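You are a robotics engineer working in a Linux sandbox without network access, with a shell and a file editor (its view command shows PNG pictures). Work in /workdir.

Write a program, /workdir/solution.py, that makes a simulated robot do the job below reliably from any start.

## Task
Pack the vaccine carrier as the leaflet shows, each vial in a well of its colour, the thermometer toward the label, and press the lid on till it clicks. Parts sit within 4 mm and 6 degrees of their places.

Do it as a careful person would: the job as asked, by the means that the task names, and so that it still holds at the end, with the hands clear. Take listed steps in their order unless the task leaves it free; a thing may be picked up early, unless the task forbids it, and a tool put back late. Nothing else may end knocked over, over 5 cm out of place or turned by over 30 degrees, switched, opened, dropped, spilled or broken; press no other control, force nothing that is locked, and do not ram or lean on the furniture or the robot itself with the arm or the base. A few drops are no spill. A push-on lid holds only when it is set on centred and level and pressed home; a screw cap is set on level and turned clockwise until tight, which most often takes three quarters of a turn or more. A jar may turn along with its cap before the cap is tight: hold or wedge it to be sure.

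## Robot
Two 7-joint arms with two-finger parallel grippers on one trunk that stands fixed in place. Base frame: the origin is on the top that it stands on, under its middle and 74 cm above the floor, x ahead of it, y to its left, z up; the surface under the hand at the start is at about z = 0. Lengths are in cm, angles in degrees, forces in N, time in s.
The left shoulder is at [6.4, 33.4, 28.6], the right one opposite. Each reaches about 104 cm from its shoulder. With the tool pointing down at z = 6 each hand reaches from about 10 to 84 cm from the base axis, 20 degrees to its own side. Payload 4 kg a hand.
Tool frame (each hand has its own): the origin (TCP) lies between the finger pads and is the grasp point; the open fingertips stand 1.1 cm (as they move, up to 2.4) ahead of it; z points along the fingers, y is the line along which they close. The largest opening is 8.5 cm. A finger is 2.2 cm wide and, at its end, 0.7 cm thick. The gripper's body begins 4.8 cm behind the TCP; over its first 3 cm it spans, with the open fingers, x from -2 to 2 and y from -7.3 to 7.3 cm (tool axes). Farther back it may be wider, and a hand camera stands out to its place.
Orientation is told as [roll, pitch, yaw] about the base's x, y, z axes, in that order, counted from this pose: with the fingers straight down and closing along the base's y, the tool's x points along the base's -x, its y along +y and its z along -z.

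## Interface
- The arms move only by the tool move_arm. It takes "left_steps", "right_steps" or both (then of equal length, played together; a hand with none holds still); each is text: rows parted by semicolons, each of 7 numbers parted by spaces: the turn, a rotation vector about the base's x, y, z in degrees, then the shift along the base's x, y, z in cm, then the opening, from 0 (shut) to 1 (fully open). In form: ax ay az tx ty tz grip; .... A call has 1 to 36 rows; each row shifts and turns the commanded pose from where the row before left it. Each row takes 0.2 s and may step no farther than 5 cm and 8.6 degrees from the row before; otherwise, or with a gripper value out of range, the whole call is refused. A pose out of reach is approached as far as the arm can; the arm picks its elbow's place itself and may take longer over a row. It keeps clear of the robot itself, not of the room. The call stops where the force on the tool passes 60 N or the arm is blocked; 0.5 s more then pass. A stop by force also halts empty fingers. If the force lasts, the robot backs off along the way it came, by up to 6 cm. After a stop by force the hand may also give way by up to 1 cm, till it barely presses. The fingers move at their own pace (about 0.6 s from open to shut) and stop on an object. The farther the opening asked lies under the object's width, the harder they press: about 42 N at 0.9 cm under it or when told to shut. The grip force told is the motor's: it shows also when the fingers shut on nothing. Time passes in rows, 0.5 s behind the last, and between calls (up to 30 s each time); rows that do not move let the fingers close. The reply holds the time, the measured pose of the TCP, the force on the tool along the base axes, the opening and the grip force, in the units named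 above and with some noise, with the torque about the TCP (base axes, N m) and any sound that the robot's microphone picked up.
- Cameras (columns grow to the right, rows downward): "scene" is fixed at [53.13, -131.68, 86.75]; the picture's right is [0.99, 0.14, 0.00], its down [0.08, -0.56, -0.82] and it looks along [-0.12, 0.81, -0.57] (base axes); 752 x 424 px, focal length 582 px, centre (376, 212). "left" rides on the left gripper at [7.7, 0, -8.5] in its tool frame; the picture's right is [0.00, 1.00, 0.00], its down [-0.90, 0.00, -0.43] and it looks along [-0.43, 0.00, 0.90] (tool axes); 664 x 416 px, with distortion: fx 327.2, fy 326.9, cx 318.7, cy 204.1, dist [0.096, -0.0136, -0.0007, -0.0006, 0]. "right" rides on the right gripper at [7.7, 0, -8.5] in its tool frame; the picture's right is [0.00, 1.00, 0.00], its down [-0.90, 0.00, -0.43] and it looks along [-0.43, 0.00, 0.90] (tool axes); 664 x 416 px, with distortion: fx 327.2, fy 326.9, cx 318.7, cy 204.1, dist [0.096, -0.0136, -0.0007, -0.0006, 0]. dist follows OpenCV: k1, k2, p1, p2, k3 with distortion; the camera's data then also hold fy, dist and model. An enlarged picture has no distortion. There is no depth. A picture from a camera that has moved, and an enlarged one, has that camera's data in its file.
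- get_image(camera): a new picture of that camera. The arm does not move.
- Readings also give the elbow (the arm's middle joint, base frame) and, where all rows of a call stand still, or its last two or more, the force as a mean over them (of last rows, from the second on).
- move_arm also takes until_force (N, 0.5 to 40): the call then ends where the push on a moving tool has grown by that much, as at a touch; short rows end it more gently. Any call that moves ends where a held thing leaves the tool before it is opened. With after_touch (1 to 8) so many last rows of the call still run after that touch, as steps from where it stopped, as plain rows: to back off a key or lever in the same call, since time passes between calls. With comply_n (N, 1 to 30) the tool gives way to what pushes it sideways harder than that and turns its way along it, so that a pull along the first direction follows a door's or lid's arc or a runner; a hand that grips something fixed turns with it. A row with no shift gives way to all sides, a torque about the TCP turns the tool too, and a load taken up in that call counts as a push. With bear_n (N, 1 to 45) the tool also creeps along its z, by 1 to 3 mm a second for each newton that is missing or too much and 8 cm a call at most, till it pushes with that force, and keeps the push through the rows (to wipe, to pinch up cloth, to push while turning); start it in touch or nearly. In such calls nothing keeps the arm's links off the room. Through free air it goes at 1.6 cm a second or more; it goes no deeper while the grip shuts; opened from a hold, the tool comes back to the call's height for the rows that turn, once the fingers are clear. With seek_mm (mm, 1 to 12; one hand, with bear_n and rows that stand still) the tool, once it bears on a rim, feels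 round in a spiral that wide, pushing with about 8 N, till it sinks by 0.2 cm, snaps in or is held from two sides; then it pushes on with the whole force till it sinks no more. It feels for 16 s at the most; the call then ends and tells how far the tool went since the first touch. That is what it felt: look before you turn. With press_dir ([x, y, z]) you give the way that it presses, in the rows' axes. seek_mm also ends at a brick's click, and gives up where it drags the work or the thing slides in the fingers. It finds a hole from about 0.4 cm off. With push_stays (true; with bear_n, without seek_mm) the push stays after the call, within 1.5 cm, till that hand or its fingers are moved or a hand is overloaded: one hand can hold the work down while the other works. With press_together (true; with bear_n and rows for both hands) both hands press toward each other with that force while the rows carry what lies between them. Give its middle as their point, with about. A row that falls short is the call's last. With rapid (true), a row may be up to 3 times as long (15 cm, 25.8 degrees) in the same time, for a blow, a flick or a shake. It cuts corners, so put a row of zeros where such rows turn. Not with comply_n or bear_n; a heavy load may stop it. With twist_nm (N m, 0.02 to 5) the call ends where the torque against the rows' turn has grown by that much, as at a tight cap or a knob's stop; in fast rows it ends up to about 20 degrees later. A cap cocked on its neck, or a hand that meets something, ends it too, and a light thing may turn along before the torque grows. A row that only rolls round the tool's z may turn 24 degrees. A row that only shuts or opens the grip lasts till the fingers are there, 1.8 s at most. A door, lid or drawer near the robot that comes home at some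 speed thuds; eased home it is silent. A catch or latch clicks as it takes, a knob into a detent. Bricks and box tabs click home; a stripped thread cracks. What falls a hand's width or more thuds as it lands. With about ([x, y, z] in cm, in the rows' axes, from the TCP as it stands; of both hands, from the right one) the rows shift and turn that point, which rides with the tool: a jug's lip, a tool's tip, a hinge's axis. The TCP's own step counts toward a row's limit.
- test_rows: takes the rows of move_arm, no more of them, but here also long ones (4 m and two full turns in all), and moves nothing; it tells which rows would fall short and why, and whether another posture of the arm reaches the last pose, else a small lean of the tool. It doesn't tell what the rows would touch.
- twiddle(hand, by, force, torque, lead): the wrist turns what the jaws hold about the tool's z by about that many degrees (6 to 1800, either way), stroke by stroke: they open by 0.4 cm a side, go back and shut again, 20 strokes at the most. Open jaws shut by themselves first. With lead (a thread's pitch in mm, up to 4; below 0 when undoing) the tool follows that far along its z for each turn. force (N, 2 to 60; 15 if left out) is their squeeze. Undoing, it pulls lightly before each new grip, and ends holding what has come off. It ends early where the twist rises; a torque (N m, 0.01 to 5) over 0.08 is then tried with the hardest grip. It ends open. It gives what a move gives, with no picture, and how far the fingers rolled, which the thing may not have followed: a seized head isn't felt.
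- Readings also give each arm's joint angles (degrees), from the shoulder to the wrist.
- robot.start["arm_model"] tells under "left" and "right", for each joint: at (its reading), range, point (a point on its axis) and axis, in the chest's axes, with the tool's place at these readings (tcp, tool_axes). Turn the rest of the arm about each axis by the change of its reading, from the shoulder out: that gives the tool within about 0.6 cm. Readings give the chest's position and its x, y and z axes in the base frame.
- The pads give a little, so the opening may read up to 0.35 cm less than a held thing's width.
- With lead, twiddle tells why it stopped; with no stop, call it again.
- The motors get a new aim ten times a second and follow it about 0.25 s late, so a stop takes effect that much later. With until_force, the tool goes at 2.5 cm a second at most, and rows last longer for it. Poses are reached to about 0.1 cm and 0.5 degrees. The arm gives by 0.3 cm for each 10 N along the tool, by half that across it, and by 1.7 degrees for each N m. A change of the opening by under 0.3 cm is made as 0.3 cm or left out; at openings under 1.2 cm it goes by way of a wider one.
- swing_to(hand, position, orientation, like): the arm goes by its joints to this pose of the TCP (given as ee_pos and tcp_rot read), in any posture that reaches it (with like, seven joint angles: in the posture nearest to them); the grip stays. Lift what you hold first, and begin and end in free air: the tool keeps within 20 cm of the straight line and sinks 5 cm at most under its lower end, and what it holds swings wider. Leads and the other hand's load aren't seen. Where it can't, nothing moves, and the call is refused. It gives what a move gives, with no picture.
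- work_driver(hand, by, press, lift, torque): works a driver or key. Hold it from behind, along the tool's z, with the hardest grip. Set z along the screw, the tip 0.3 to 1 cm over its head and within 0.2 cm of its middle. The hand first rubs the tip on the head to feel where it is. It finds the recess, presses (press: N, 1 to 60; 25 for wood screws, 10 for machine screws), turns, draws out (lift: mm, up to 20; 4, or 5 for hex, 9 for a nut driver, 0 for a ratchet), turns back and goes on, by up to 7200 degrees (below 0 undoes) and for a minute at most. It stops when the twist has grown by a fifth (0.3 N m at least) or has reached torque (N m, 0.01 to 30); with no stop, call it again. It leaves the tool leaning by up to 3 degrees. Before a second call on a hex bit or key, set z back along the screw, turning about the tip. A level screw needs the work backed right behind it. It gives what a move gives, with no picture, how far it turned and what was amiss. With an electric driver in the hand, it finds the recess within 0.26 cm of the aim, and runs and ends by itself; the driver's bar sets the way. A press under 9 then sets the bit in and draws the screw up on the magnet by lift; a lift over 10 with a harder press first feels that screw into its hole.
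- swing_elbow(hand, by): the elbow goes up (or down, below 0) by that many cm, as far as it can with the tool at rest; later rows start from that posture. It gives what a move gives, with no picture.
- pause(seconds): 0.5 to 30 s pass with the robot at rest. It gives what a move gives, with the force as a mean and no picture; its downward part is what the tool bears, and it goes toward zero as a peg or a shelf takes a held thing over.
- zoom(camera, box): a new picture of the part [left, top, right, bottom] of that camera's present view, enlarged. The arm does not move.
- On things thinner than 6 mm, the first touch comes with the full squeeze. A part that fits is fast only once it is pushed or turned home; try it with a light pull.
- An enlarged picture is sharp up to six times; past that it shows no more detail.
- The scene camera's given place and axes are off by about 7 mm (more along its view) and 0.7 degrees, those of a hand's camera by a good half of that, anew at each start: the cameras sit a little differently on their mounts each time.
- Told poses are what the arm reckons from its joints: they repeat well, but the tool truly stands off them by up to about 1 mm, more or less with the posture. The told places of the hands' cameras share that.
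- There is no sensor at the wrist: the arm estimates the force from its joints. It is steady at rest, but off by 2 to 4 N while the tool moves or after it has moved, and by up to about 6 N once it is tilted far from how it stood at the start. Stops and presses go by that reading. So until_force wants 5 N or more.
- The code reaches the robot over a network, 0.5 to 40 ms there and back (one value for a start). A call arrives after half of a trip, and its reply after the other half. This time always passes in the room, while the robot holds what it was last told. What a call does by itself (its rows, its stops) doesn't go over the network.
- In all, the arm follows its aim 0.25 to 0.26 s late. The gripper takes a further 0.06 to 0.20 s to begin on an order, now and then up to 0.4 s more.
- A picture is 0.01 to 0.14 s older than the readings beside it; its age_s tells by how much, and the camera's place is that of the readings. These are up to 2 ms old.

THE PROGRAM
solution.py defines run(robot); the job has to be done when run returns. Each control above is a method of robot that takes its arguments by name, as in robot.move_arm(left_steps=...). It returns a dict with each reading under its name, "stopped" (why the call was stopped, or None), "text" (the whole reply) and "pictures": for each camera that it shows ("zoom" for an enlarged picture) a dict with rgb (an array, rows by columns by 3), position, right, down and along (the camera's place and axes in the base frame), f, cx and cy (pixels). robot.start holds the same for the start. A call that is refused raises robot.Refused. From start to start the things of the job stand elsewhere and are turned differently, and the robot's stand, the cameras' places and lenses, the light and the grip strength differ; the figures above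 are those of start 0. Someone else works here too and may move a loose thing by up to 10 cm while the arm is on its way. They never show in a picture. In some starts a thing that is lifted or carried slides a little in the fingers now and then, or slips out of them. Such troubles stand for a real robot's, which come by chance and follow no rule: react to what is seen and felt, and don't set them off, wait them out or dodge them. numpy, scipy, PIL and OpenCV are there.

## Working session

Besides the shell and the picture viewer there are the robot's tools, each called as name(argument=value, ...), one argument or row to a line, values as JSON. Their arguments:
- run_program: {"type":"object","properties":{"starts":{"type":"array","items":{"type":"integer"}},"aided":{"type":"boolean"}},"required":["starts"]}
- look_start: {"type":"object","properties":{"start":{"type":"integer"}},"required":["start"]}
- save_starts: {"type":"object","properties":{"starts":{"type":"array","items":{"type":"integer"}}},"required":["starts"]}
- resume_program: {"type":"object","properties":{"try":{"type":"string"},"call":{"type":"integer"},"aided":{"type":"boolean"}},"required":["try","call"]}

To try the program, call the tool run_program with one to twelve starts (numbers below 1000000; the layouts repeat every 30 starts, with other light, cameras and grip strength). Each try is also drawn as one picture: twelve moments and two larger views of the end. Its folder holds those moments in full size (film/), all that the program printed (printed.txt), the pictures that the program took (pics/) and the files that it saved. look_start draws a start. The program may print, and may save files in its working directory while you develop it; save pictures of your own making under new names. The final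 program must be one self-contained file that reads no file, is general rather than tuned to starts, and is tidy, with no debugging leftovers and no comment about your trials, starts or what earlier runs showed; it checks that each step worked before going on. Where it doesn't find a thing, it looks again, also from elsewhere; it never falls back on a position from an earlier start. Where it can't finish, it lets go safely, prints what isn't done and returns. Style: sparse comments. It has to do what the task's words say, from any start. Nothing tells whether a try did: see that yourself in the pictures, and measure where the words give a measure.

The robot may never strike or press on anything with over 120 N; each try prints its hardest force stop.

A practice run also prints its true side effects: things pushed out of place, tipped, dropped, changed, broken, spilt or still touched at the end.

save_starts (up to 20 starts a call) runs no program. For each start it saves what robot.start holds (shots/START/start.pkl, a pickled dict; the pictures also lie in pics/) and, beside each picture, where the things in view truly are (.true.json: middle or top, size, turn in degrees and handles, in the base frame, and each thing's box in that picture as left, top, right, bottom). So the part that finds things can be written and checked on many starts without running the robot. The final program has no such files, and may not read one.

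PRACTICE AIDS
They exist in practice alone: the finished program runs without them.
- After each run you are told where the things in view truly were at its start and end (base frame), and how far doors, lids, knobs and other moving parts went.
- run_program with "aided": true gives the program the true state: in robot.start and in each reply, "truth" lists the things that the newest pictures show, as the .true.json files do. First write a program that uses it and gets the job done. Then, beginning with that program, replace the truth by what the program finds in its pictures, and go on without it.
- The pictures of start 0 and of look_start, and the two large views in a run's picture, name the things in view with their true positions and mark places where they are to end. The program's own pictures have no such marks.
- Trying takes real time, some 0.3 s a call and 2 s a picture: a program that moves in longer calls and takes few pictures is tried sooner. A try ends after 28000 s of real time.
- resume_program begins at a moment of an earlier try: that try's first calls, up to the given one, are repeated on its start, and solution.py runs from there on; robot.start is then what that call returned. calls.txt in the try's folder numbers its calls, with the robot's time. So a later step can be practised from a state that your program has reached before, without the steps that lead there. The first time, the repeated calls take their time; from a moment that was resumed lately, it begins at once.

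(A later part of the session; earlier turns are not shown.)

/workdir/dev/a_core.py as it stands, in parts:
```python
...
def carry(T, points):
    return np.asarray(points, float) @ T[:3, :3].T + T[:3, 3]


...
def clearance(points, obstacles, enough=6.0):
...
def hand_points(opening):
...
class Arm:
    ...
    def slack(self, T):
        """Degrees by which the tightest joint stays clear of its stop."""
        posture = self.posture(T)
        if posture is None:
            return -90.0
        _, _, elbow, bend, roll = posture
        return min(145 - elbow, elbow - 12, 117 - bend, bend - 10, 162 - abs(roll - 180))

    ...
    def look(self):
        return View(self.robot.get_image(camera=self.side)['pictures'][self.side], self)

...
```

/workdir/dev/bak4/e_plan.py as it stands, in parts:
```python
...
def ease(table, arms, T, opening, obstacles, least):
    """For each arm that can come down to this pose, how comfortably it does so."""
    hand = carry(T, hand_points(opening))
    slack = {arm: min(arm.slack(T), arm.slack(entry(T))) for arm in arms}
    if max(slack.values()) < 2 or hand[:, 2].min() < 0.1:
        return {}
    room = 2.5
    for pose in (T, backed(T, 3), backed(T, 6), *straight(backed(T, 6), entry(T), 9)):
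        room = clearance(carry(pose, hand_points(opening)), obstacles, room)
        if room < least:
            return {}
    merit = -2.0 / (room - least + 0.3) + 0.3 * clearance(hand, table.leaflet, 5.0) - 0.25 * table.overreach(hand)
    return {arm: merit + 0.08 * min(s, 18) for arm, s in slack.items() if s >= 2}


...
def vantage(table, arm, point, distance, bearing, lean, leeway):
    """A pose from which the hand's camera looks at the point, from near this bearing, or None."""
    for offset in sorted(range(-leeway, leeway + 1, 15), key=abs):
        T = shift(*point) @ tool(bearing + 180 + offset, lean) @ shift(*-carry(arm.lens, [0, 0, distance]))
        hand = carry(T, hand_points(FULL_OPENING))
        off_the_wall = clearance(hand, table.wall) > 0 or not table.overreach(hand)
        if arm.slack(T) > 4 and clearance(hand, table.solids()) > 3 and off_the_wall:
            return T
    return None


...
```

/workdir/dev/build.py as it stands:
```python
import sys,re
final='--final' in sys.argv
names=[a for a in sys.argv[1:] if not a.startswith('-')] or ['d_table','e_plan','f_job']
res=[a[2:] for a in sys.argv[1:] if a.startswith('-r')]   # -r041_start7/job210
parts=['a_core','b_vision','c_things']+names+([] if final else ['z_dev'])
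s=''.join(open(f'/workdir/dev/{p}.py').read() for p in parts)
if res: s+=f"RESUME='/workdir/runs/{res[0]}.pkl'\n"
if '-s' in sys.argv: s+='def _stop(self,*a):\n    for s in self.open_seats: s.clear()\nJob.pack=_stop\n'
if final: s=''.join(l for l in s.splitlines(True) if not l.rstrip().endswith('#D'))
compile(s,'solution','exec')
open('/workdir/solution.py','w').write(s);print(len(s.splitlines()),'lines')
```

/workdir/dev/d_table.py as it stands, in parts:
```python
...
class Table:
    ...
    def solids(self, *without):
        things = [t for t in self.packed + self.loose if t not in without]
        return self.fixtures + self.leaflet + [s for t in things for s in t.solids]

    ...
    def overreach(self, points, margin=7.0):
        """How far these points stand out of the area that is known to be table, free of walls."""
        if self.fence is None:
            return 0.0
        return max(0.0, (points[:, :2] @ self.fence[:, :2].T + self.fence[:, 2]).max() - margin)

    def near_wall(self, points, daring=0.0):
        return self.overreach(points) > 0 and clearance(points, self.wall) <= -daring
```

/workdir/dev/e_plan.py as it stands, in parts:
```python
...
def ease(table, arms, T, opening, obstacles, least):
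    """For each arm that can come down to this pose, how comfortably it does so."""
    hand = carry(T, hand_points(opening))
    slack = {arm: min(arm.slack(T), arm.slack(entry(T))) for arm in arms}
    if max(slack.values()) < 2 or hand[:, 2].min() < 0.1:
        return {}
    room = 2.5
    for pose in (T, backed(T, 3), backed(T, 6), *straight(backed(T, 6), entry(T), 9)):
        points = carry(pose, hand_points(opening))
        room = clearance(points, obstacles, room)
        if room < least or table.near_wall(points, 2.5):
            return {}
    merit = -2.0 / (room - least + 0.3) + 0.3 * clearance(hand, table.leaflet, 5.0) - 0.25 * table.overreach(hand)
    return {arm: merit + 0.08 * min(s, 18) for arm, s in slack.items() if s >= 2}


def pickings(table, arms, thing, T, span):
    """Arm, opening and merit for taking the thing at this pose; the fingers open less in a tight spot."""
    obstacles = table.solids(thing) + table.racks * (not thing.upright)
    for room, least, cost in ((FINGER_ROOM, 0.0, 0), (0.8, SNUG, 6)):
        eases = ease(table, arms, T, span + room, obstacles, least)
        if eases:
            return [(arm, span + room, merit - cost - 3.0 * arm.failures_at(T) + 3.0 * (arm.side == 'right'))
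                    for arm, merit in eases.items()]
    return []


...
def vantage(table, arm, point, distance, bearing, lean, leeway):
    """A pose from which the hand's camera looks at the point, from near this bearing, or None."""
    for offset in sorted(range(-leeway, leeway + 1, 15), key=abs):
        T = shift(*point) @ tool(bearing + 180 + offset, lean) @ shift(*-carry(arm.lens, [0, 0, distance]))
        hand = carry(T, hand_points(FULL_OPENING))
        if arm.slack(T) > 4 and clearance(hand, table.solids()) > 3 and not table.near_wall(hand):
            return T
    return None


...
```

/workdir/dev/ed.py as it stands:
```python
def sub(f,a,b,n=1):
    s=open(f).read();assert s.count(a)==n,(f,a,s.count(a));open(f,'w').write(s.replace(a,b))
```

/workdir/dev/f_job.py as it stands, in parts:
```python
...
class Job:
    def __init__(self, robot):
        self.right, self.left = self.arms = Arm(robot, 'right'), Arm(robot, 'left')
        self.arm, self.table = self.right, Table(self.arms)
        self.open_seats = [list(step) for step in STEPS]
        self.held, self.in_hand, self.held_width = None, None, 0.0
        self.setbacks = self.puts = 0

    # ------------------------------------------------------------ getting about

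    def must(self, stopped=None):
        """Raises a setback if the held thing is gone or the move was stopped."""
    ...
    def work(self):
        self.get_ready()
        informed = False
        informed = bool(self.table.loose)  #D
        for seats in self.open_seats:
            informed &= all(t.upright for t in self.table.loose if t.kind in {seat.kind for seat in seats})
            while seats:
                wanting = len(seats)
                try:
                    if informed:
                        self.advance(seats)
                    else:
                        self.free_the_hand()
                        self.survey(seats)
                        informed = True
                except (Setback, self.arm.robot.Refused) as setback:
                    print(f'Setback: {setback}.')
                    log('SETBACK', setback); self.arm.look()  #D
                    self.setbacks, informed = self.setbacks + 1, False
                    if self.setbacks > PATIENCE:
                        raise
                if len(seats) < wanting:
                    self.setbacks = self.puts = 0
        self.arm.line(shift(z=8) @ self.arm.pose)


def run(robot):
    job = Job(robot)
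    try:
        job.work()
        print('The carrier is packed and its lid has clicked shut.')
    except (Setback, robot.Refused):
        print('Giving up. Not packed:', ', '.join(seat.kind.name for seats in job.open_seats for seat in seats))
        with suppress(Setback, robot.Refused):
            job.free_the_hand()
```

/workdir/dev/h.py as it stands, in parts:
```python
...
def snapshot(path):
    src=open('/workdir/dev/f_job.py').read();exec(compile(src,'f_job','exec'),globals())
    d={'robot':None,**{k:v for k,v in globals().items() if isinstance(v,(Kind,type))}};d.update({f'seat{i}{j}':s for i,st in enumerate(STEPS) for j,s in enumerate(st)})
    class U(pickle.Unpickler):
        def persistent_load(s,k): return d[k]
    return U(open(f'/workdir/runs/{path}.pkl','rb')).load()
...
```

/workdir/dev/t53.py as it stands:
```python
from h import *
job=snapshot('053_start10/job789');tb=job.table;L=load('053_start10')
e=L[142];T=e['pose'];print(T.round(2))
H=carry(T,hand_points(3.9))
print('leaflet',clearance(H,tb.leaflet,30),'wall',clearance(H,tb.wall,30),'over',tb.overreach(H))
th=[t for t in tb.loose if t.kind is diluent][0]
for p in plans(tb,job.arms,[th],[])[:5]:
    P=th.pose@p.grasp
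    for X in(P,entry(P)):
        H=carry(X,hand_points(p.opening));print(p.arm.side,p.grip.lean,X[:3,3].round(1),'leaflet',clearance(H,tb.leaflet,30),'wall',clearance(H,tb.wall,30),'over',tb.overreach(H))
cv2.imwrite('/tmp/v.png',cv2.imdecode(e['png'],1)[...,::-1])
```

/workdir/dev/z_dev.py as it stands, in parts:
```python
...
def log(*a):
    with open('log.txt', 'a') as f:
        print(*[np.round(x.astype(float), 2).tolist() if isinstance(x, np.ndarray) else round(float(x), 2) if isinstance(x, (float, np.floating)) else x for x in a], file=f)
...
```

```bash
cd /workdir/dev; python3 - <<'E'
from ed import sub
sub('d_table.py','''
    def near_wall(self, points, daring=0.0):
        return self.overreach(points) > 0 and clearance(points, self.wall) <= -daring
''','')
sub('e_plan.py','''        if arm.slack(T) > 4 and clearance(hand, table.solids()) > 3 and not table.near_wall(hand):
''','''        off_the_wall = clearance(hand, table.wall) > 0 or not table.overreach(hand)
        if arm.slack(T) > 4 and clearance(hand, table.solids()) > 3 and off_the_wall:
''')
sub('e_plan.py','''        points = carry(pose, hand_points(opening))
        room = clearance(points, obstacles, room)
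        if room < least or table.near_wall(points, 2.5):
''','''        room = clearance(carry(pose, hand_points(opening)), obstacles, room)
        if room < least:
''')
sub('e_plan.py','''    obstacles = table.solids(thing) + table.racks * (not thing.upright)
''','''    obstacles = table.solids(thing) + (table.racks + table.wall) * (not thing.upright)
''')
E
diff d_table.py bak4/d_table.py; python3 t53.py; (timeout 560 python3 t50.py 0 1 2 3 4 5 > /tmp/a.txt & timeout 560 python3 t50.py 6 7 8 9 10 11 > /tmp/b.txt; wait); cat /tmp/a.txt /tmp/b.txt
```

```text
[[-0.4   0.87  0.3  54.74]
 [ 0.8   0.49 -0.35  3.12]
 [-0.45  0.09 -0.89 25.  ]
 [ 0.    0.    0.    1.  ]]
leaflet 5.83586358946928 wall -2.872096106124875 over 5.811804712662127
0 9s v[9,4]NONE v[19,14]r60:UP d[19,-27]NONE d[18,2]r-90:r60:UP t[6,8]NONE
1 17s v[42,-4]r60:UP v[17,11]r90:r60:UP d[28,4]r110:r60:UP t[5,-3]r48:UP
2 20s v[27,16]NONE v[14,21]r-90:r60:UP d[40,-6]l-70:r60:UP d[17,3]r90:r60:UP t[9,-1]r60:UP
3 22s v[19,3]r-90:r60:UP v[1,18]r-110:r60:UP d[28,23]NONE d[27,18]r48:UP t[21,11]r90:r60:UP
4 25s v[23,6]r-90:r60:UP v[26,10]NONE d[17,17]r-110:r60:UP d[12,14]r90:r60:UP t[12,10]r-90:r60:UP
5 25s v[6,4]r70:r60:UP v[24,-26]r60:UP d[28,13]r110:r60:UP d[39,4]r110:r60:UP t[10,10]r60:UP
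6 27s v[36,32]r-110:r60:UP v[25,10]r-90:r60:UP d[14,12]r60:UP d[23,17]r90:r60:UP t[13,15]r-90:r60:UP
7 21s v[27,16]r60:UP v[52,-3]r-90:r60:UP d[16,-24]NONE d[29,23]r-90:r60:UP t[18,6]r90:r60:UP
8 27s v[44,-3]r60:UP v[13,12]r90:r60:UP d[57,13]r70:r60:UP d[44,-6]r-70:r60:UP t[18,9]l60:UP
9 19s v[46,-9]r70:r60:UP v[25,8]r-70:r60:UP d[12,28]l48:UP d[26,-33]NONE t[3,12]r60:UP
10 18s v[42,-16]NONE v[18,0]r90:r60:UP d[12,10]r70:r60:UP d[57,1]NONE t[13,8]r90:r60:UP
11 24s v[50,-12]r-70:r60:UP d[11,3]r-110:r60:UP d[21,7]r70:r60:UP t[17,6]r90:r60:UP
```

```bash
cd /workdir/dev; python3 - <<'E'
from ed import sub
sub('f_job.py','''        self.setbacks = self.puts = 0

    # ------------------------------------------------------------ getting about
''','''        self.setbacks = self.puts = 0
        self.troubles = Setback, ValueError, robot.Refused

    # ------------------------------------------------------------ getting about
''')
sub('f_job.py','''                except (Setback, self.arm.robot.Refused) as setback:
''','''                except self.troubles as setback:
''')
sub('f_job.py','''                    log('SETBACK', setback); self.arm.look()  #D
''','''                    log('SETBACK', setback, traceback.format_exc() * isinstance(setback, ValueError)); self.arm.look()  #D
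''')
sub('f_job.py','''    except (Setback, robot.Refused):
        print('Giving up. Not packed:', ', '.join(seat.kind.name for seats in job.open_seats for seat in seats))
        with suppress(Setback, robot.Refused):
''','''    except job.troubles:
        print('Giving up. Not packed:', ', '.join(seat.kind.name for seats in job.open_seats for seat in seats))
        with suppress(*job.troubles):
''')
E
python3 build.py; cat sm.py
```

```text
1879 lines
# summary of logs: sm.py NNN
import sys,glob,re
for d in sorted(glob.glob(f'/workdir/runs/{sys.argv[1]}_*'),key=lambda d:int(d.split('start')[-1])):
    L=open(d+'/log.txt').read().splitlines();out=[];cur='';n=0;last=''
    for l in L:
        if l.startswith('  #'): last=l.split()[0]
        if l.startswith('== plan'):
            cur=l[8:13].strip();n=0
            if ' left ' in l or 'STAGE' in l: out.append(cur+(':L' if ' left ' in l else '')+(':stage' if 'STAGE' in l else ''))
        if l.startswith('   in hand'):
            n+=1
            if n>1: out.append(f'{cur}:retry{last}')
        if l.startswith('SETBACK'): out.append(f'[{l[8:70]} {last}]')
        if l.startswith('   dropped'): out.append(l[3:70])
        if l.startswith('Traceback'): out.append('CRASH '+L[-2])
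        if l.startswith('   press') and ('False' in l): out.append('nosnap')
        m=re.search(r'TRUE e\[(.*)\]',l)
        if m:
            v=[float(x) for x in m[1].split(',')]
            if (v[0]**2+v[1]**2)**.5>.3 or abs(v[2])>.25 or (len(v)>3 and abs(v[3])>3): out.append(f'{cur}:OFF{v}')
    print(d.split('start')[-1],' '.join(out))
```

run_program(
  starts=[111,112,113,114,115,116,117,118,119,120,121,122],
)

```text
start 111: the program ran to its end; ended at 2024 s after 989 calls; force stops 0; side effects: none; picture: runs/054_start111/film.png
truly, at the start (base frame, cm): ice pack middle [39.7, -36.2, 5.2], turned -7.0 degrees; ice pack middle [39.0, -42.2, 5.2], turned -7.0 degrees; ice pack middle [38.3, -48.1, 5.2], turned -7.0 degrees; ice pack middle [25.7, -46.1, 4.8], turned -64.0 degrees; vial insert middle [20.0, 3.0, 3.6], turned -95.0 degrees; vaccine vial middle [43.5, 12.7, 2.5], turned -169.0 degrees; vaccine vial middle [49.6, 9.1, 2.5], turned 177.0 degrees; diluent vial middle [56.7, 6.4, 2.5], turned -167.0 degrees; thermometer middle [35.6, 18.8, 3.4], turned -7.0 degrees; foam pad middle [25.4, -33.6, 1.7], turned -84.0 degrees; carrier lid middle [55.8, -9.4, 4.6], turned -101.0 degrees; leaflet middle [58.6, -45.5, 13.3], turned -96.0 degrees; ice pack rack middle [38.6, -45.1, 1.3], turned -97.0 degrees; vaccine carrier middle [29.5, -15.0, 4.9], turned -90.0 degrees
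truly, at the end (base frame, cm): ice pack middle [29.5, -21.8, 6.8], turned 0.0 degrees; ice pack middle [29.5, -8.2, 6.8], turned -180.0 degrees; ice pack middle [36.4, -14.9, 6.8], turned 90.0 degrees; ice pack middle [22.7, -15.0, 6.8], turned 90.0 degrees; vial insert middle [29.6, -15.0, 5.6], turned -91.0 degrees; thermometer middle [26.5, -15.0, 5.8], turned 179.0 degrees; foam pad middle [31.1, -14.9, 10.6], turned 180.0 degrees; carrier lid middle [55.8, -9.4, 4.6], turned -101.0 degrees; vaccine carrier middle [29.5, -15.0, 4.9], turned -90.0 degrees
Setback: the foam pad is not where it was.
Setback: the foam pad does not sit in its place.
Setback: the right arm was stopped: stopped in row 7 (right hand): the force on the tool changed by as much as was asked; the commanded pose now lies on the row's line, as far along as the tool got.
Setback: the fingers did not close on the foam pad.
Setback: the fingers did not close on the foam pad.
Setback: the fingers did not close on the foam pad.
Setback: the fingers did not close on the foam pad.
Setback: the fingers did not close on the foam pad.
Setback: the fingers did not close on the foam pad.
Setback: the fingers did not close on the foam pad.
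Setback: the fingers did not close on the foam pad.
Setback: the fingers did not close on the foam pad.
Setback: the fingers did not close on the foam pad.
Giving up. Not packed: foam pad, lid

start 112: the program ran to its end; ended at 1289 s after 710 calls; force stops 0; side effects: none; picture: runs/054_start112/film.png
truly, at the start (base frame, cm): ice pack middle [48.6, 0.5, 4.8], turned -121.0 degrees; ice pack middle [54.6, -21.3, 5.2], turned 40.0 degrees; ice pack middle [67.4, -26.6, 4.8], turned -49.0 degrees; ice pack middle [50.8, -38.3, 4.8], turned -6.0 degrees; vial insert middle [14.1, 1.6, 3.6], turned -50.0 degrees; vaccine vial middle [23.5, -25.5, 2.5], turned 100.0 degrees; vaccine vial middle [58.5, 10.9, 2.5], turned 28.0 degrees; diluent vial middle [9.7, -18.4, 2.5], turned -124.0 degrees; diluent vial middle [23.7, 7.2, 2.5], turned 35.0 degrees; thermometer middle [19.4, 12.3, 3.4], turned -4.0 degrees; foam pad middle [40.9, -29.1, 1.7], turned -102.0 degrees; carrier lid middle [37.3, 17.8, 4.6], turned 130.0 degrees; ice pack rack middle [56.5, -23.6, 1.3], turned -50.0 degrees; vaccine carrier middle [31.5, -11.0, 4.9], turned -45.0 degrees; leaflet middle [73.6, -11.6, 13.3], turned -51.0 degrees
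truly, at the end (base frame, cm): vial insert middle [31.5, -11.0, 5.6], turned -45.0 degrees; vaccine vial middle [31.5, -7.2, 4.9], turned -8.0 degrees; diluent vial middle [31.4, -14.9, 4.9], turned -108.0 degrees; diluent vial middle [35.3, -11.0, 4.9], turned 80.0 degrees; thermometer middle [29.2, -13.1, 5.8], turned 45.0 degrees; carrier lid middle [31.5, -11.0, 13.3], turned -45.0 degrees; vaccine carrier middle [31.5, -11.0, 4.9], turned -45.0 degrees; ice pack rack middle [56.5, -23.6, 1.3], turned -50.0 degrees
Setback: no foam pad is to be seen.
Setback: the foam pad does not sit in its place.
Setback: the foam pad does not sit in its place.
Setback: the right arm was stopped: stopped in row 7 (right hand): the force on the tool changed by as much as was asked; the commanded pose now lies on the row's line, as far along as the tool got.
Setback: the foam pad is not where it was.
Setback: the foam pad is not where it was.
The carrier is packed and its lid has clicked shut.

start 113: the program ran to its end; ended at 736 s after 425 calls; force stops 0; side effects: none; picture: runs/054_start113/film.png
truly, at the start (base frame, cm): ice pack middle [49.8, -16.4, 5.2], turned 47.0 degrees; ice pack middle [54.2, -20.5, 5.2], turned 47.0 degrees; ice pack middle [58.6, -24.6, 5.2], turned 47.0 degrees; ice pack middle [61.1, -42.4, 4.8], turned -133.0 degrees; vial insert middle [16.0, 1.9, 3.6], turned -56.0 degrees; vaccine vial middle [38.2, -25.6, 2.5], turned -140.0 degrees; vaccine vial middle [33.7, 7.1, 2.5], turned -145.0 degrees; diluent vial middle [11.3, 12.1, 2.5], turned 109.0 degrees; diluent vial middle [21.6, 15.8, 2.5], turned 124.0 degrees; thermometer middle [21.6, 8.7, 3.4], turned 32.0 degrees; foam pad middle [42.2, -36.5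, 1.7], turned 142.0 degrees; carrier lid middle [49.1, 13.8, 4.6], turned 51.0 degrees; leaflet middle [73.6, -11.6, 13.3], turned -51.0 degrees; vaccine carrier middle [31.5, -11.0, 4.9], turned -45.0 degrees; ice pack rack middle [56.4, -22.6, 1.3], turned -43.0 degrees
truly, at the end (base frame, cm): ice pack middle [26.6, -6.1, 6.8], turned 45.0 degrees; ice pack middle [36.2, -15.8, 6.8], turned 45.0 degrees; ice pack middle [26.7, -15.8, 6.8], turned 135.0 degrees; carrier lid middle [31.5, -11.0, 13.3], turned 135.0 degrees; vaccine carrier middle [31.5, -11.0, 4.9], turned -45.0 degrees; ice pack rack middle [56.3, -22.5, 1.3], turned -43.0 degrees
Setback: the ice pack slipped out of the fingers.
The carrier is packed and its lid has clicked shut.

start 114: the program ran to its end; ended at 1181 s after 588 calls; force stops 0; side effects: none; picture: runs/054_start114/film.png
truly, at the start (base frame, cm): ice pack middle [57.5, 4.3, 4.8], turned 39.0 degrees; ice pack middle [53.4, -26.9, 5.2], turned 46.0 degrees; ice pack middle [57.7, -31.1, 5.2], turned 46.0 degrees; ice pack middle [66.0, -47.2, 4.8], turned 50.0 degrees; vial insert middle [9.1, -10.4, 3.6], turned -65.0 degrees; vaccine vial middle [20.7, -0.1, 2.5], turned -152.0 degrees; vaccine vial middle [13.1, -24.0, 2.5], turned -127.0 degrees; diluent vial middle [45.9, -7.8, 2.5], turned -23.0 degrees; diluent vial middle [18.2, 17.0, 2.5], turned -177.0 degrees; thermometer middle [28.0, 3.9, 3.4], turned -4.0 degrees; foam pad middle [40.4, -36.4, 1.7], turned 177.0 degrees; carrier lid middle [40.2, 12.3, 4.6], turned 48.0 degrees; ice pack rack middle [55.5, -29.0, 1.3], turned -44.0 degrees; leaflet middle [72.9, -20.4, 13.3], turned -50.0 degrees; vaccine carrier middle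 [31.5, -18.0, 4.9], turned -45.0 degrees
truly, at the end (base frame, cm): ice pack middle [26.7, -22.8, 6.8], turned 135.0 degrees; ice pack middle [36.3, -13.2, 6.8], turned -45.0 degrees; ice pack middle [36.3, -23.0, 6.8], turned -135.0 degrees; ice pack middle [26.7, -13.2, 6.8], turned 45.0 degrees; vial insert middle [31.5, -18.0, 5.6], turned -45.0 degrees; vaccine vial middle [31.5, -14.2, 4.9], turned -46.0 degrees; vaccine vial middle [27.7, -17.9, 4.9], turned 158.0 degrees; diluent vial middle [35.4, -18.0, 4.9], turned 56.0 degrees; diluent vial middle [31.5, -21.7, 4.9], turned -83.0 degrees; thermometer middle [29.3, -20.2, 5.8], turned 44.0 degrees; foam pad middle [31.7, -17.7, 11.4], turned 45.0 degrees; carrier lid middle [31.5, -18.0, 13.3], turned 135.0 degrees; vaccine carrier middle [31.5, -18.0, 4.9], turned -45.0 degrees; ice pack rack middle [55.5, -29.0, 1.3], turned -45.0 degrees
Setback: the ice pack slipped out of the fingers.
Setback: an ice pack lay on its side.
Setback: an ice pack lay on its side.
Setback: an ice pack lay on its side.
Setback: the vial insert slipped out of the fingers.
The carrier is packed and its lid has clicked shut.

start 115: the program ran to its end; ended at 659 s after 395 calls; force stops 0; side effects: none; picture: runs/054_start115/film.png
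truly, at the start (base frame, cm): ice pack middle [49.4, -23.4, 5.2], turned 45.0 degrees; ice pack middle [52.7, -49.9, 4.8], turned 40.0 degrees; ice pack middle [61.6, -54.0, 4.8], turned 76.0 degrees; ice pack middle [62.1, -36.1, 5.2], turned 45.0 degrees; vial insert middle [13.5, -7.7, 3.6], turned -39.0 degrees; vaccine vial middle [17.4, 20.2, 2.5], turned -148.0 degrees; vaccine vial middle [18.2, 0.3, 2.5], turned -25.0 degrees; diluent vial middle [45.5, -9.7, 2.5], turned 117.0 degrees; thermometer middle [20.7, 7.9, 3.4], turned 5.0 degrees; foam pad middle [42.0, -43.6, 1.7], turned 76.0 degrees; carrier lid middle [37.4, 12.5, 4.6], turned 137.0 degrees; leaflet middle [72.5, -17.9, 13.3], turned -50.0 degrees; ice pack rack middle [55.8, -29.8, 1.3], turned -45.0 degrees; vaccine carrier middle [31.5, -18.0, 4.9], turned -45.0 degrees
truly, at the end (base frame, cm): ice pack middle [36.4, -22.9, 6.8], turned 45.0 degrees; ice pack middle [26.7, -22.8, 6.8], turned 135.0 degrees; diluent vial middle [35.3, -17.9, 4.9], turned -139.0 degrees; carrier lid middle [31.5, -18.0, 13.3], turned -45.0 degrees; vaccine carrier middle [31.5, -18.0, 4.9], turned -45.0 degrees; ice pack rack middle [55.7, -29.8, 1.3], turned -45.0 degrees
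The carrier is packed and its lid has clicked shut.

start 116: the program ran to its end; ended at 667 s after 392 calls; force stops 0; side effects: none; picture: runs/054_start116/film.png
truly, at the start (base frame, cm): ice pack middle [53.2, -20.7, 5.2], turned 45.0 degrees; ice pack middle [57.4, -24.9, 5.2], turned 45.0 degrees; ice pack middle [49.0, -45.4, 4.8], turned -151.0 degrees; ice pack middle [65.9, -33.4, 5.2], turned 45.0 degrees; vial insert middle [17.4, -6.2, 3.6], turned -30.0 degrees; vaccine vial middle [48.6, 2.2, 2.5], turned 175.0 degrees; diluent vial middle [14.4, 7.1, 2.5], turned 144.0 degrees; diluent vial middle [16.7, 17.2, 2.5], turned -76.0 degrees; thermometer middle [25.8, 4.4, 3.4], turned 17.0 degrees; foam pad middle [35.3, -41.3, 1.7], turned -11.0 degrees; carrier lid middle [38.8, 18.1, 4.6], turned 143.0 degrees; vaccine carrier middle [35.0, -14.5, 4.9], turned -45.0 degrees; ice pack rack middle [59.5, -27.0, 1.3], turned -45.0 degrees
truly, at the end (base frame, cm): ice pack middle [30.2, -19.4, 6.8], turned -45.0 degrees; ice pack middle [30.1, -9.7, 6.8], turned 45.0 degrees; ice pack middle [39.8, -9.7, 6.8], turned -45.0 degrees; ice pack middle [39.9, -19.3, 6.8], turned -135.0 degrees; vaccine vial middle [34.8, -10.8, 4.9], turned -49.0 degrees; foam pad middle [35.3, -14.6, 11.4], turned 45.0 degrees; carrier lid middle [35.0, -14.5, 13.3], turned -45.0 degrees; vaccine carrier middle [35.0, -14.5, 4.9], turned -45.0 degrees; ice pack rack middle [59.5, -27.0, 1.3], turned -45.0 degrees
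The carrier is packed and its lid has clicked shut.

start 117: the program ran to its end; ended at 658 s after 399 calls; force stops 0; side effects: none; picture: runs/054_start117/film.png
truly, at the start (base frame, cm): ice pack middle [17.3, -16.4, 4.8], turned 92.0 degrees; ice pack middle [43.0, -63.9, 4.8], turned 6.0 degrees; ice pack middle [43.0, -47.8, 5.2], turned 2.0 degrees; ice pack middle [43.3, -53.7, 5.2], turned 2.0 degrees; vial insert middle [21.7, -1.7, 3.6], turned -90.0 degrees; vaccine vial middle [50.5, 1.6, 2.5], turned 73.0 degrees; vaccine vial middle [27.2, 17.2, 2.5], turned -139.0 degrees; diluent vial middle [44.8, -4.0, 2.5], turned -143.0 degrees; diluent vial middle [53.6, 15.7, 2.5], turned 159.0 degrees; thermometer middle [48.7, 8.4, 3.4], turned -23.0 degrees; foam pad middle [24.6, -52.9, 1.7], turned -70.0 degrees; carrier lid middle [62.0, -13.3, 4.6], turned 178.0 degrees; ice pack rack middle [42.9, -44.8, 1.3], turned -88.0 degrees; leaflet middle [63.7, -51.5, 13.3], turned -97.0 degrees; vaccine carrier middle [34.5, -20.0, 4.9], turned -90.0 degrees
truly, at the end (base frame, cm): vaccine vial middle [37.2, -17.3, 4.9], turned -148.0 degrees; diluent vial middle [37.3, -22.7, 4.9], turned -143.0 degrees; diluent vial middle [31.8, -22.8, 4.9], turned 11.0 degrees; thermometer middle [31.4, -20.1, 5.8], turned 1.0 degrees; carrier lid middle [34.5, -20.0, 13.3], turned -90.0 degrees; vaccine carrier middle [34.5, -20.0, 4.9], turned -90.0 degrees; ice pack rack middle [42.9, -44.8, 1.3], turned -88.0 degrees
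The carrier is packed and its lid has clicked shut.

start 118: the program ran to its end; ended at 745 s after 425 calls; force stops 0; side effects: none; picture: runs/054_start118/film.png
truly, at the start (base frame, cm): ice pack middle [50.0, -24.6, 5.2], turned 47.0 degrees; ice pack middle [54.5, -28.7, 5.2], turned 47.0 degrees; ice pack middle [58.9, -32.7, 5.2], turned 47.0 degrees; ice pack middle [63.3, -36.8, 5.2], turned 47.0 degrees; vial insert middle [14.3, -7.0, 3.6], turned -74.0 degrees; vaccine vial middle [30.6, 0.6, 2.5], turned -104.0 degrees; vaccine vial middle [53.2, 0.1, 2.5], turned 69.0 degrees; diluent vial middle [47.4, -8.9, 2.5], turned 122.0 degrees; diluent vial middle [39.6, -5.8, 2.5], turned 20.0 degrees; thermometer middle [17.3, 8.5, 3.4], turned 32.0 degrees; foam pad middle [48.0, -43.2, 1.7], turned 70.0 degrees; carrier lid middle [41.7, 12.9, 4.6], turned -40.0 degrees; vaccine carrier middle [31.5, -18.0, 4.9], turned -45.0 degrees; leaflet middle [73.7, -19.9, 13.3], turned -53.0 degrees; ice pack rack middle [56.7, -30.7, 1.3], turned -43.0 degrees
truly, at the end (base frame, cm): ice pack middle [36.4, -22.8, 6.8], turned -134.0 degrees; ice pack middle [26.7, -23.0, 6.8], turned 135.0 degrees; ice pack middle [26.7, -13.1, 6.8], turned -135.0 degrees; ice pack middle [36.3, -13.2, 6.8], turned -45.0 degrees; vaccine vial middle [27.5, -18.3, 4.9], turned -99.0 degrees; diluent vial middle [31.4, -22.0, 4.9], turned 93.0 degrees; carrier lid middle [31.5, -18.0, 13.3], turned 135.0 degrees; vaccine carrier middle [31.5, -18.0, 4.9], turned -45.0 degrees; ice pack rack middle [56.7, -30.7, 1.3], turned -43.0 degrees
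Setback: the vial insert is not where it was.
The carrier is packed and its lid has clicked shut.

start 119: the program ran to its end; ended at 724 s after 399 calls; force stops 0; side effects: none; picture: runs/054_start119/film.png
truly, at the start (base frame, cm): ice pack middle [53.9, -18.6, 5.2], turned 40.0 degrees; ice pack middle [53.7, -26.8, 5.1], turned -137.0 degrees; ice pack middle [63.8, -50.4, 4.8], turned 8.0 degrees; ice pack middle [65.5, -32.4, 5.2], turned 40.0 degrees; vial insert middle [15.3, -8.3, 3.6], turned -38.0 degrees; vaccine vial middle [29.4, 22.0, 2.5], turned -10.0 degrees; vaccine vial middle [11.6, 15.7, 2.5], turned 30.0 degrees; diluent vial middle [14.8, 7.0, 2.5], turned -71.0 degrees; diluent vial middle [55.1, 0.9, 2.5], turned -3.0 degrees; thermometer middle [31.0, 4.5, 3.4], turned 23.0 degrees; foam pad middle [49.3, -45.6, 1.7], turned 16.0 degrees; carrier lid middle [44.9, 12.4, 4.6], turned -45.0 degrees; vaccine carrier middle [35.0, -14.5, 4.9], turned -45.0 degrees; ice pack rack middle [59.7, -25.5, 1.3], turned -50.0 degrees; leaflet middle [77.1, -15.1, 13.3], turned -51.0 degrees
truly, at the end (base frame, cm): ice pack middle [39.9, -9.6, 6.8], turned 135.0 degrees; ice pack middle [39.8, -19.3, 6.8], turned 45.0 degrees; ice pack middle [30.1, -9.6, 6.8], turned -135.0 degrees; diluent vial middle [38.7, -14.4, 4.9], turned 28.0 degrees; carrier lid middle [35.0, -14.5, 13.3], turned 135.0 degrees; vaccine carrier middle [35.0, -14.5, 4.9], turned -45.0 degrees; ice pack rack middle [59.7, -25.5, 1.3], turned -50.0 degrees
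The carrier is packed and its lid has clicked shut.

start 120: the program ran to its end; ended at 715 s after 434 calls; force stops 0; side effects: none; picture: runs/054_start120/film.png
truly, at the start (base frame, cm): ice pack middle [48.8, -23.4, 5.2], turned 51.0 degrees; ice pack middle [53.4, -27.2, 5.2], turned 51.0 degrees; ice pack middle [58.0, -57.1, 4.8], turned -44.0 degrees; ice pack middle [46.6, -50.0, 4.8], turned -49.0 degrees; vial insert middle [13.1, -7.0, 3.6], turned -28.0 degrees; vaccine vial middle [9.2, 2.5, 2.5], turned 22.0 degrees; vaccine vial middle [16.9, 14.0, 2.5], turned 66.0 degrees; diluent vial middle [13.7, -27.5, 2.5], turned -5.0 degrees; diluent vial middle [22.4, 1.5, 2.5], turned 18.0 degrees; thermometer middle [10.7, 9.1, 3.4], turned -14.0 degrees; foam pad middle [24.0, -42.3, 1.7], turned -159.0 degrees; carrier lid middle [43.5, 7.6, 4.6], turned -142.0 degrees; ice pack rack middle [55.7, -29.1, 1.3], turned -39.0 degrees; vaccine carrier middle [31.5, -18.0, 4.9], turned -45.0 degrees; leaflet middle [73.3, -18.6, 13.3], turned -53.0 degrees
truly, at the end (base frame, cm): ice pack middle [36.4, -22.9, 6.8], turned -135.0 degrees; ice pack middle [26.8, -13.2, 6.8], turned -135.0 degrees; ice pack middle [26.6, -22.8, 6.8], turned 135.0 degrees; ice pack middle [36.3, -13.1, 6.8], turned 135.0 degrees; carrier lid middle [31.5, -18.0, 13.3], turned -45.0 degrees; vaccine carrier middle [31.5, -18.0, 4.9], turned -45.0 degrees; ice pack rack middle [55.7, -29.1, 1.3], turned -39.0 degrees
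The carrier is packed and its lid has clicked shut.

start 121: the program ran to its end; ended at 659 s after 397 calls; force stops 0; side effects: none; picture: runs/054_start121/film.png
truly, at the start (base frame, cm): ice pack middle [49.1, -25.0, 5.2], turned 53.0 degrees; ice pack middle [53.8, -28.7, 5.2], turned 53.0 degrees; ice pack middle [58.6, -32.3, 5.2], turned 53.0 degrees; ice pack middle [62.2, -51.4, 4.8], turned 76.0 degrees; vial insert middle [9.3, -13.3, 3.6], turned -48.0 degrees; vaccine vial middle [42.4, -8.2, 2.5], turned -17.0 degrees; vaccine vial middle [22.6, 10.0, 2.5], turned -154.0 degrees; diluent vial middle [19.4, -5.3, 2.5], turned -148.0 degrees; diluent vial middle [26.8, 6.0, 2.5], turned 72.0 degrees; thermometer middle [11.1, -0.9, 3.4], turned 9.0 degrees; foam pad middle [30.7, -45.7, 1.7], turned -23.0 degrees; carrier lid middle [38.0, 16.0, 4.6], turned 47.0 degrees; leaflet middle [76.0, -22.4, 13.3], turned -48.0 degrees; vaccine carrier middle [31.5, -18.0, 4.9], turned -45.0 degrees; ice pack rack middle [56.2, -30.5, 1.3], turned -37.0 degrees
truly, at the end (base frame, cm): ice pack middle [36.4, -22.9, 6.8], turned -135.0 degrees; ice pack middle [26.7, -22.8, 6.8], turned 135.0 degrees; ice pack middle [26.7, -13.2, 6.8], turned -135.0 degrees; vaccine vial middle [27.5, -18.1, 4.9], turned -60.0 degrees; carrier lid middle [31.5, -18.0, 13.3], turned 135.0 degrees; vaccine carrier middle [31.5, -18.0, 4.9], turned -45.0 degrees; ice pack rack middle [56.2, -30.5, 1.3], turned -37.0 degrees
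The carrier is packed and its lid has clicked shut.

start 122: the program ran to its end; ended at 657 s after 383 calls; force stops 0; side effects: none; picture: runs/054_start122/film.png
truly, at the start (base frame, cm): ice pack middle [61.6, -37.8, 5.2], turned 46.0 degrees; ice pack middle [54.4, -28.0, 5.2], turned 45.0 degrees; ice pack middle [58.7, -32.3, 5.2], turned 45.0 degrees; ice pack middle [31.9, -44.3, 4.8], turned -163.0 degrees; vial insert middle [13.9, -10.8, 3.6], turned -40.0 degrees; vaccine vial middle [24.2, 17.0, 2.5], turned -49.0 degrees; vaccine vial middle [20.3, 14.7, 2.5], turned -142.0 degrees; diluent vial middle [44.0, -8.2, 2.5], turned -158.0 degrees; diluent vial middle [20.7, -1.6, 2.5], turned -103.0 degrees; thermometer middle [11.4, 4.9, 3.4], turned -19.0 degrees; foam pad middle [42.0, -34.3, 1.7], turned -40.0 degrees; carrier lid middle [40.1, 10.4, 4.6], turned -58.0 degrees; ice pack rack middle [56.5, -30.2, 1.3], turned -45.0 degrees; vaccine carrier middle [31.5, -18.0, 4.9], turned -45.0 degrees; leaflet middle [73.2, -19.8, 13.3], turned -49.0 degrees
truly, at the end (base frame, cm): ice pack middle [36.4, -22.8, 6.8], turned 45.0 degrees; ice pack middle [26.7, -13.2, 6.8], turned -135.0 degrees; ice pack middle [36.3, -13.1, 6.8], turned 135.0 degrees; diluent vial middle [35.3, -17.9, 4.9], turned -68.0 degrees; foam pad middle [31.4, -18.1, 11.4], turned -135.0 degrees; carrier lid middle [31.5, -18.0, 13.3], turned 135.0 degrees; vaccine carrier middle [31.5, -18.0, 4.9], turned -45.0 degrees; ice pack rack middle [56.5, -30.1, 1.3], turned -45.0 degrees
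The carrier is packed and its lid has clicked shut.
```

```bash
cd /workdir/runs/054_start111; n=$(grep -n "== plan foam" log.txt | head -1 | cut -d: -f1); tail -n +$n log.txt | grep -v -E '^\s+#.*views_from|found (lid)' | cut -c1-190 | head -90
```

```text
== plan foam pad [25.38, -33.79, -0.0] right 2.81 0 lean -22 0.0 tilt 0.0 
  #64 sight cpu 66.02 call 348 [-2.0, 8.0, -3.0]
   sight 0.08 0.14 0.92 [154.0] 
  #65 sight cpu 66.15 call 350 [-3.0, 28.0, -4.0]
   sight 0.19 1.7 0.34 [245.0] 
SETBACK the foam pad is not where it was 
  #66 work cpu 66.34 call 351 [-3.0, 28.0, -4.0]
   carrier [0.03, 0.07] 0.04 0.81 [399.0, 129.0, 0.0, 0.0, 203.0, 240.0, 387.0]
   carrier [-0.01, -0.04] -0.13 0.8 [581.0, 371.0, 350.0, 353.0, 362.0]
   audit foam pad [-0.3, -0.29, -1.13] [0.0, 0.0, -0.0] 0.23 [4.0, 5.0, 2.0, 4.0, 6.0] TRUE 
   found foam pad [25.42, -33.81, 1.65] 0.0 0.79 9
stock [('lid', 55.8, -9.5, 4.7, 0), ('foam', 25.4, -33.8, 1.6, 0)] 1 1
-- snapshot 376
calibrated left [29.52, -15.04, 0.0] 0.81 [-0.15, -0.48, -0.91] [0.43, 0.22, 0.19]
== plan foam pad [25.42, -33.81, -0.0] left 2.78 0 lean 15 0.0 tilt 0.0 
  #84 sight cpu 83.24 call 396 [68.0, 46.0, -10.0]
   sight 0.06 0.43 0.8 [183.0] 
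  #85 sight cpu 83.38 call 398 [68.0, 54.0, -9.0]
   sight 0.07 0.16 0.68 [247.0] 
   grip 1.31 7.2
  #86 gripped_pose cpu 83.54 call 404 [68.0, 57.0, -8.0]
   gripped [0.03, -0.04, 0.01] 0.85 [219.0] 
  #87 align cpu 83.74 call 411 [84.0, 35.0, 18.0]
   in hand [-0.29, 0.0, -0.12] [0.0, 0.49, -0.0] 0.72 [226.0] w 1.31 
   carrier [-0.01, -0.0] -0.06 0.96 [360.0]
   lower 6 0.24 [0.03, -0.01] [0.3, 0.2, 0.1] w 1.31
   carrier [0.02, -0.04] 0.09 0.83 [345.0, 275.0, 282.0, 236.0, 246.0]
   audit foam pad [0.01, -0.52, -0.28] [-0.0, -0.0, -0.0] 0.83 [24.0, 12.0, 10.0, 14.0, 15.0] TRUE 
SETBACK the foam pad does not sit in its place 
  #93 work cpu 85.73 call 430 [62.0, 28.0, 22.0]
   carrier [0.0, 0.1] 0.26 0.56 [336.0, 171.0, 24.0, 78.0, 203.0, 107.0, 255.0]
   carrier [0.02, -0.07] -0.14 0.54 [366.0, 259.0, 218.0, 242.0, 263.0]
   audit foam pad [0.04, -0.53, -0.14] [-0.0, 0.0, 0.0] 0.69 [21.0, 6.0, 11.0, 15.0, 11.0] TRUE 
stock [('foam', 29.0, -15.1, 11.2, 0), ('lid', 55.9, -9.4, 4.8, 0)] 1 1
-- snapshot 458
== plan foam pad [28.98, -15.11, 9.56] right 5.8 0 lean 15 0.0 tilt 0.0 
  #106 sight cpu 96.44 call 463 [86.0, 13.0, 45.0]
   sight 0.16 1.67 0.88 [26.0] 
  #107 sight cpu 96.5 call 465 [82.0, 20.0, 43.0]
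   sight 0.08 1.66 0.7 [37.0] 
SETBACK the right arm was stopped: stopped in row 7 (right hand): the force on the tool changed by as much as was asked; the commanded pose now lies on the row's line, as far along as the to
  #108 work cpu 96.57 call 470 [79.0, 24.0, 41.0]
   carrier [-0.06, 0.04] 0.09 0.81 [249.0, 100.0, 0.0, 7.0, 124.0, 223.0, 317.0]
   carrier [0.05, -0.05] -0.05 0.87 [396.0, 275.0, 263.0, 255.0, 272.0]
   found foam pad [30.75, -15.0, 12.2] 14.39 0.79 9
   found foam pad [30.75, -15.0, 12.19] 14.34 0.81 9
stock [('lid', 55.9, -9.5, 4.7, 0), ('foam', 30.7, -15.0, 12.2, 14)] 1 1
-- snapshot 506
== plan foam pad [31.16, -14.97, 10.59] right 6.11 0 lean 15 0.0 tilt 14.34 
  #125 sight cpu 133.89 call 511 [6.0, 6.0, -32.0]
   sight 0.09 0.02 0.77 [251.0] 
  #126 sight cpu 134.06 call 513 [8.0, 11.0, -31.0]
   sight 0.03 0.38 0.87 [265.0] 
   grip 1.15 0.0
SETBACK the fingers did not close on the foam pad 
  #127 work cpu 134.23 call 519 [10.0, 16.0, -30.0]
   carrier [-0.02, 0.04] 0.02 0.85 [274.0, 88.0, 2.0, 1.0, 125.0, 159.0, 293.0]
   carrier [0.03, -0.06] -0.03 0.87 [402.0, 294.0, 239.0, 248.0, 272.0]
   found foam pad [30.73, -15.01, 12.25] 14.49 0.79 9
   found foam pad [30.73, -14.97, 12.22] 14.42 0.81 9
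stock [('lid', 55.8, -9.5, 4.8, 0), ('foam', 30.7, -15.0, 12.2, 14)] 1 1
-- snapshot 555
== plan foam pad [31.14, -14.95, 10.62] right 3.91 0 lean -12 0.0 tilt 14.42 
  #144 sight cpu 173.44 call 560 [16.0, 3.0, -22.0]
   sight 0.05 0.0 0.79 [218.0] 
  #145 sight cpu 173.6 call 562 [17.0, 9.0, -22.0]
   sight 0.05 0.05 0.93 [207.0] 
   grip 1.24 0.0
SETBACK the fingers did not close on the foam pad 
  #146 work cpu 173.79 call 571 [20.0, 13.0, -21.0]
   carrier [-0.01, 0.04] 0.09 0.88 [279.0, 101.0, 0.0, 1.0, 128.0, 163.0, 294.0]
   carrier [0.02, -0.01] -0.12 0.88 [404.0, 266.0, 258.0, 258.0, 277.0]
   found foam pad [30.74, -15.0, 12.22] 14.68 0.81 9
   found foam pad [30.74, -14.96, 12.22] 14.65 0.8 9
stock [('lid', 55.9, -9.5, 4.7, 0), ('foam', 30.7, -15.0, 12.2, 14)] 1 1
-- snapshot 606
== plan foam pad [31.16, -14.94, 10.62] right 3.87 0 lean -12 0.0 tilt 14.65 
  #163 sight cpu 212.4 call 611 [24.0, 6.0, -34.0]
   sight 0.03 0.29 0.95 [240.0] 
  #164 sight cpu 212.59 call 613 [28.0, 12.0, -34.0]
   sight 0.03 0.03 0.89 [190.0] 
   grip 1.15 0.1
SETBACK the fingers did not close on the foam pad 
  #165 work cpu 212.79 call 621 [30.0, 17.0, -31.0]
   carrier [-0.05, 0.03] 0.06 0.86 [332.0, 176.0, 39.0, 52.0, 197.0, 127.0, 247.0]
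   carrier [0.05, -0.03] -0.04 0.87 [406.0, 255.0, 248.0, 260.0, 267.0]
   found foam pad [30.75, -14.96, 12.23] 14.58 0.8 9
   found foam pad [30.77, -14.99, 12.21] 14.05 0.82 9
stock [('lid', 55.9, -9.5, 4.7, 0), ('foam', 30.8, -15.0, 12.2, 14)] 1 1
-- snapshot 657
```

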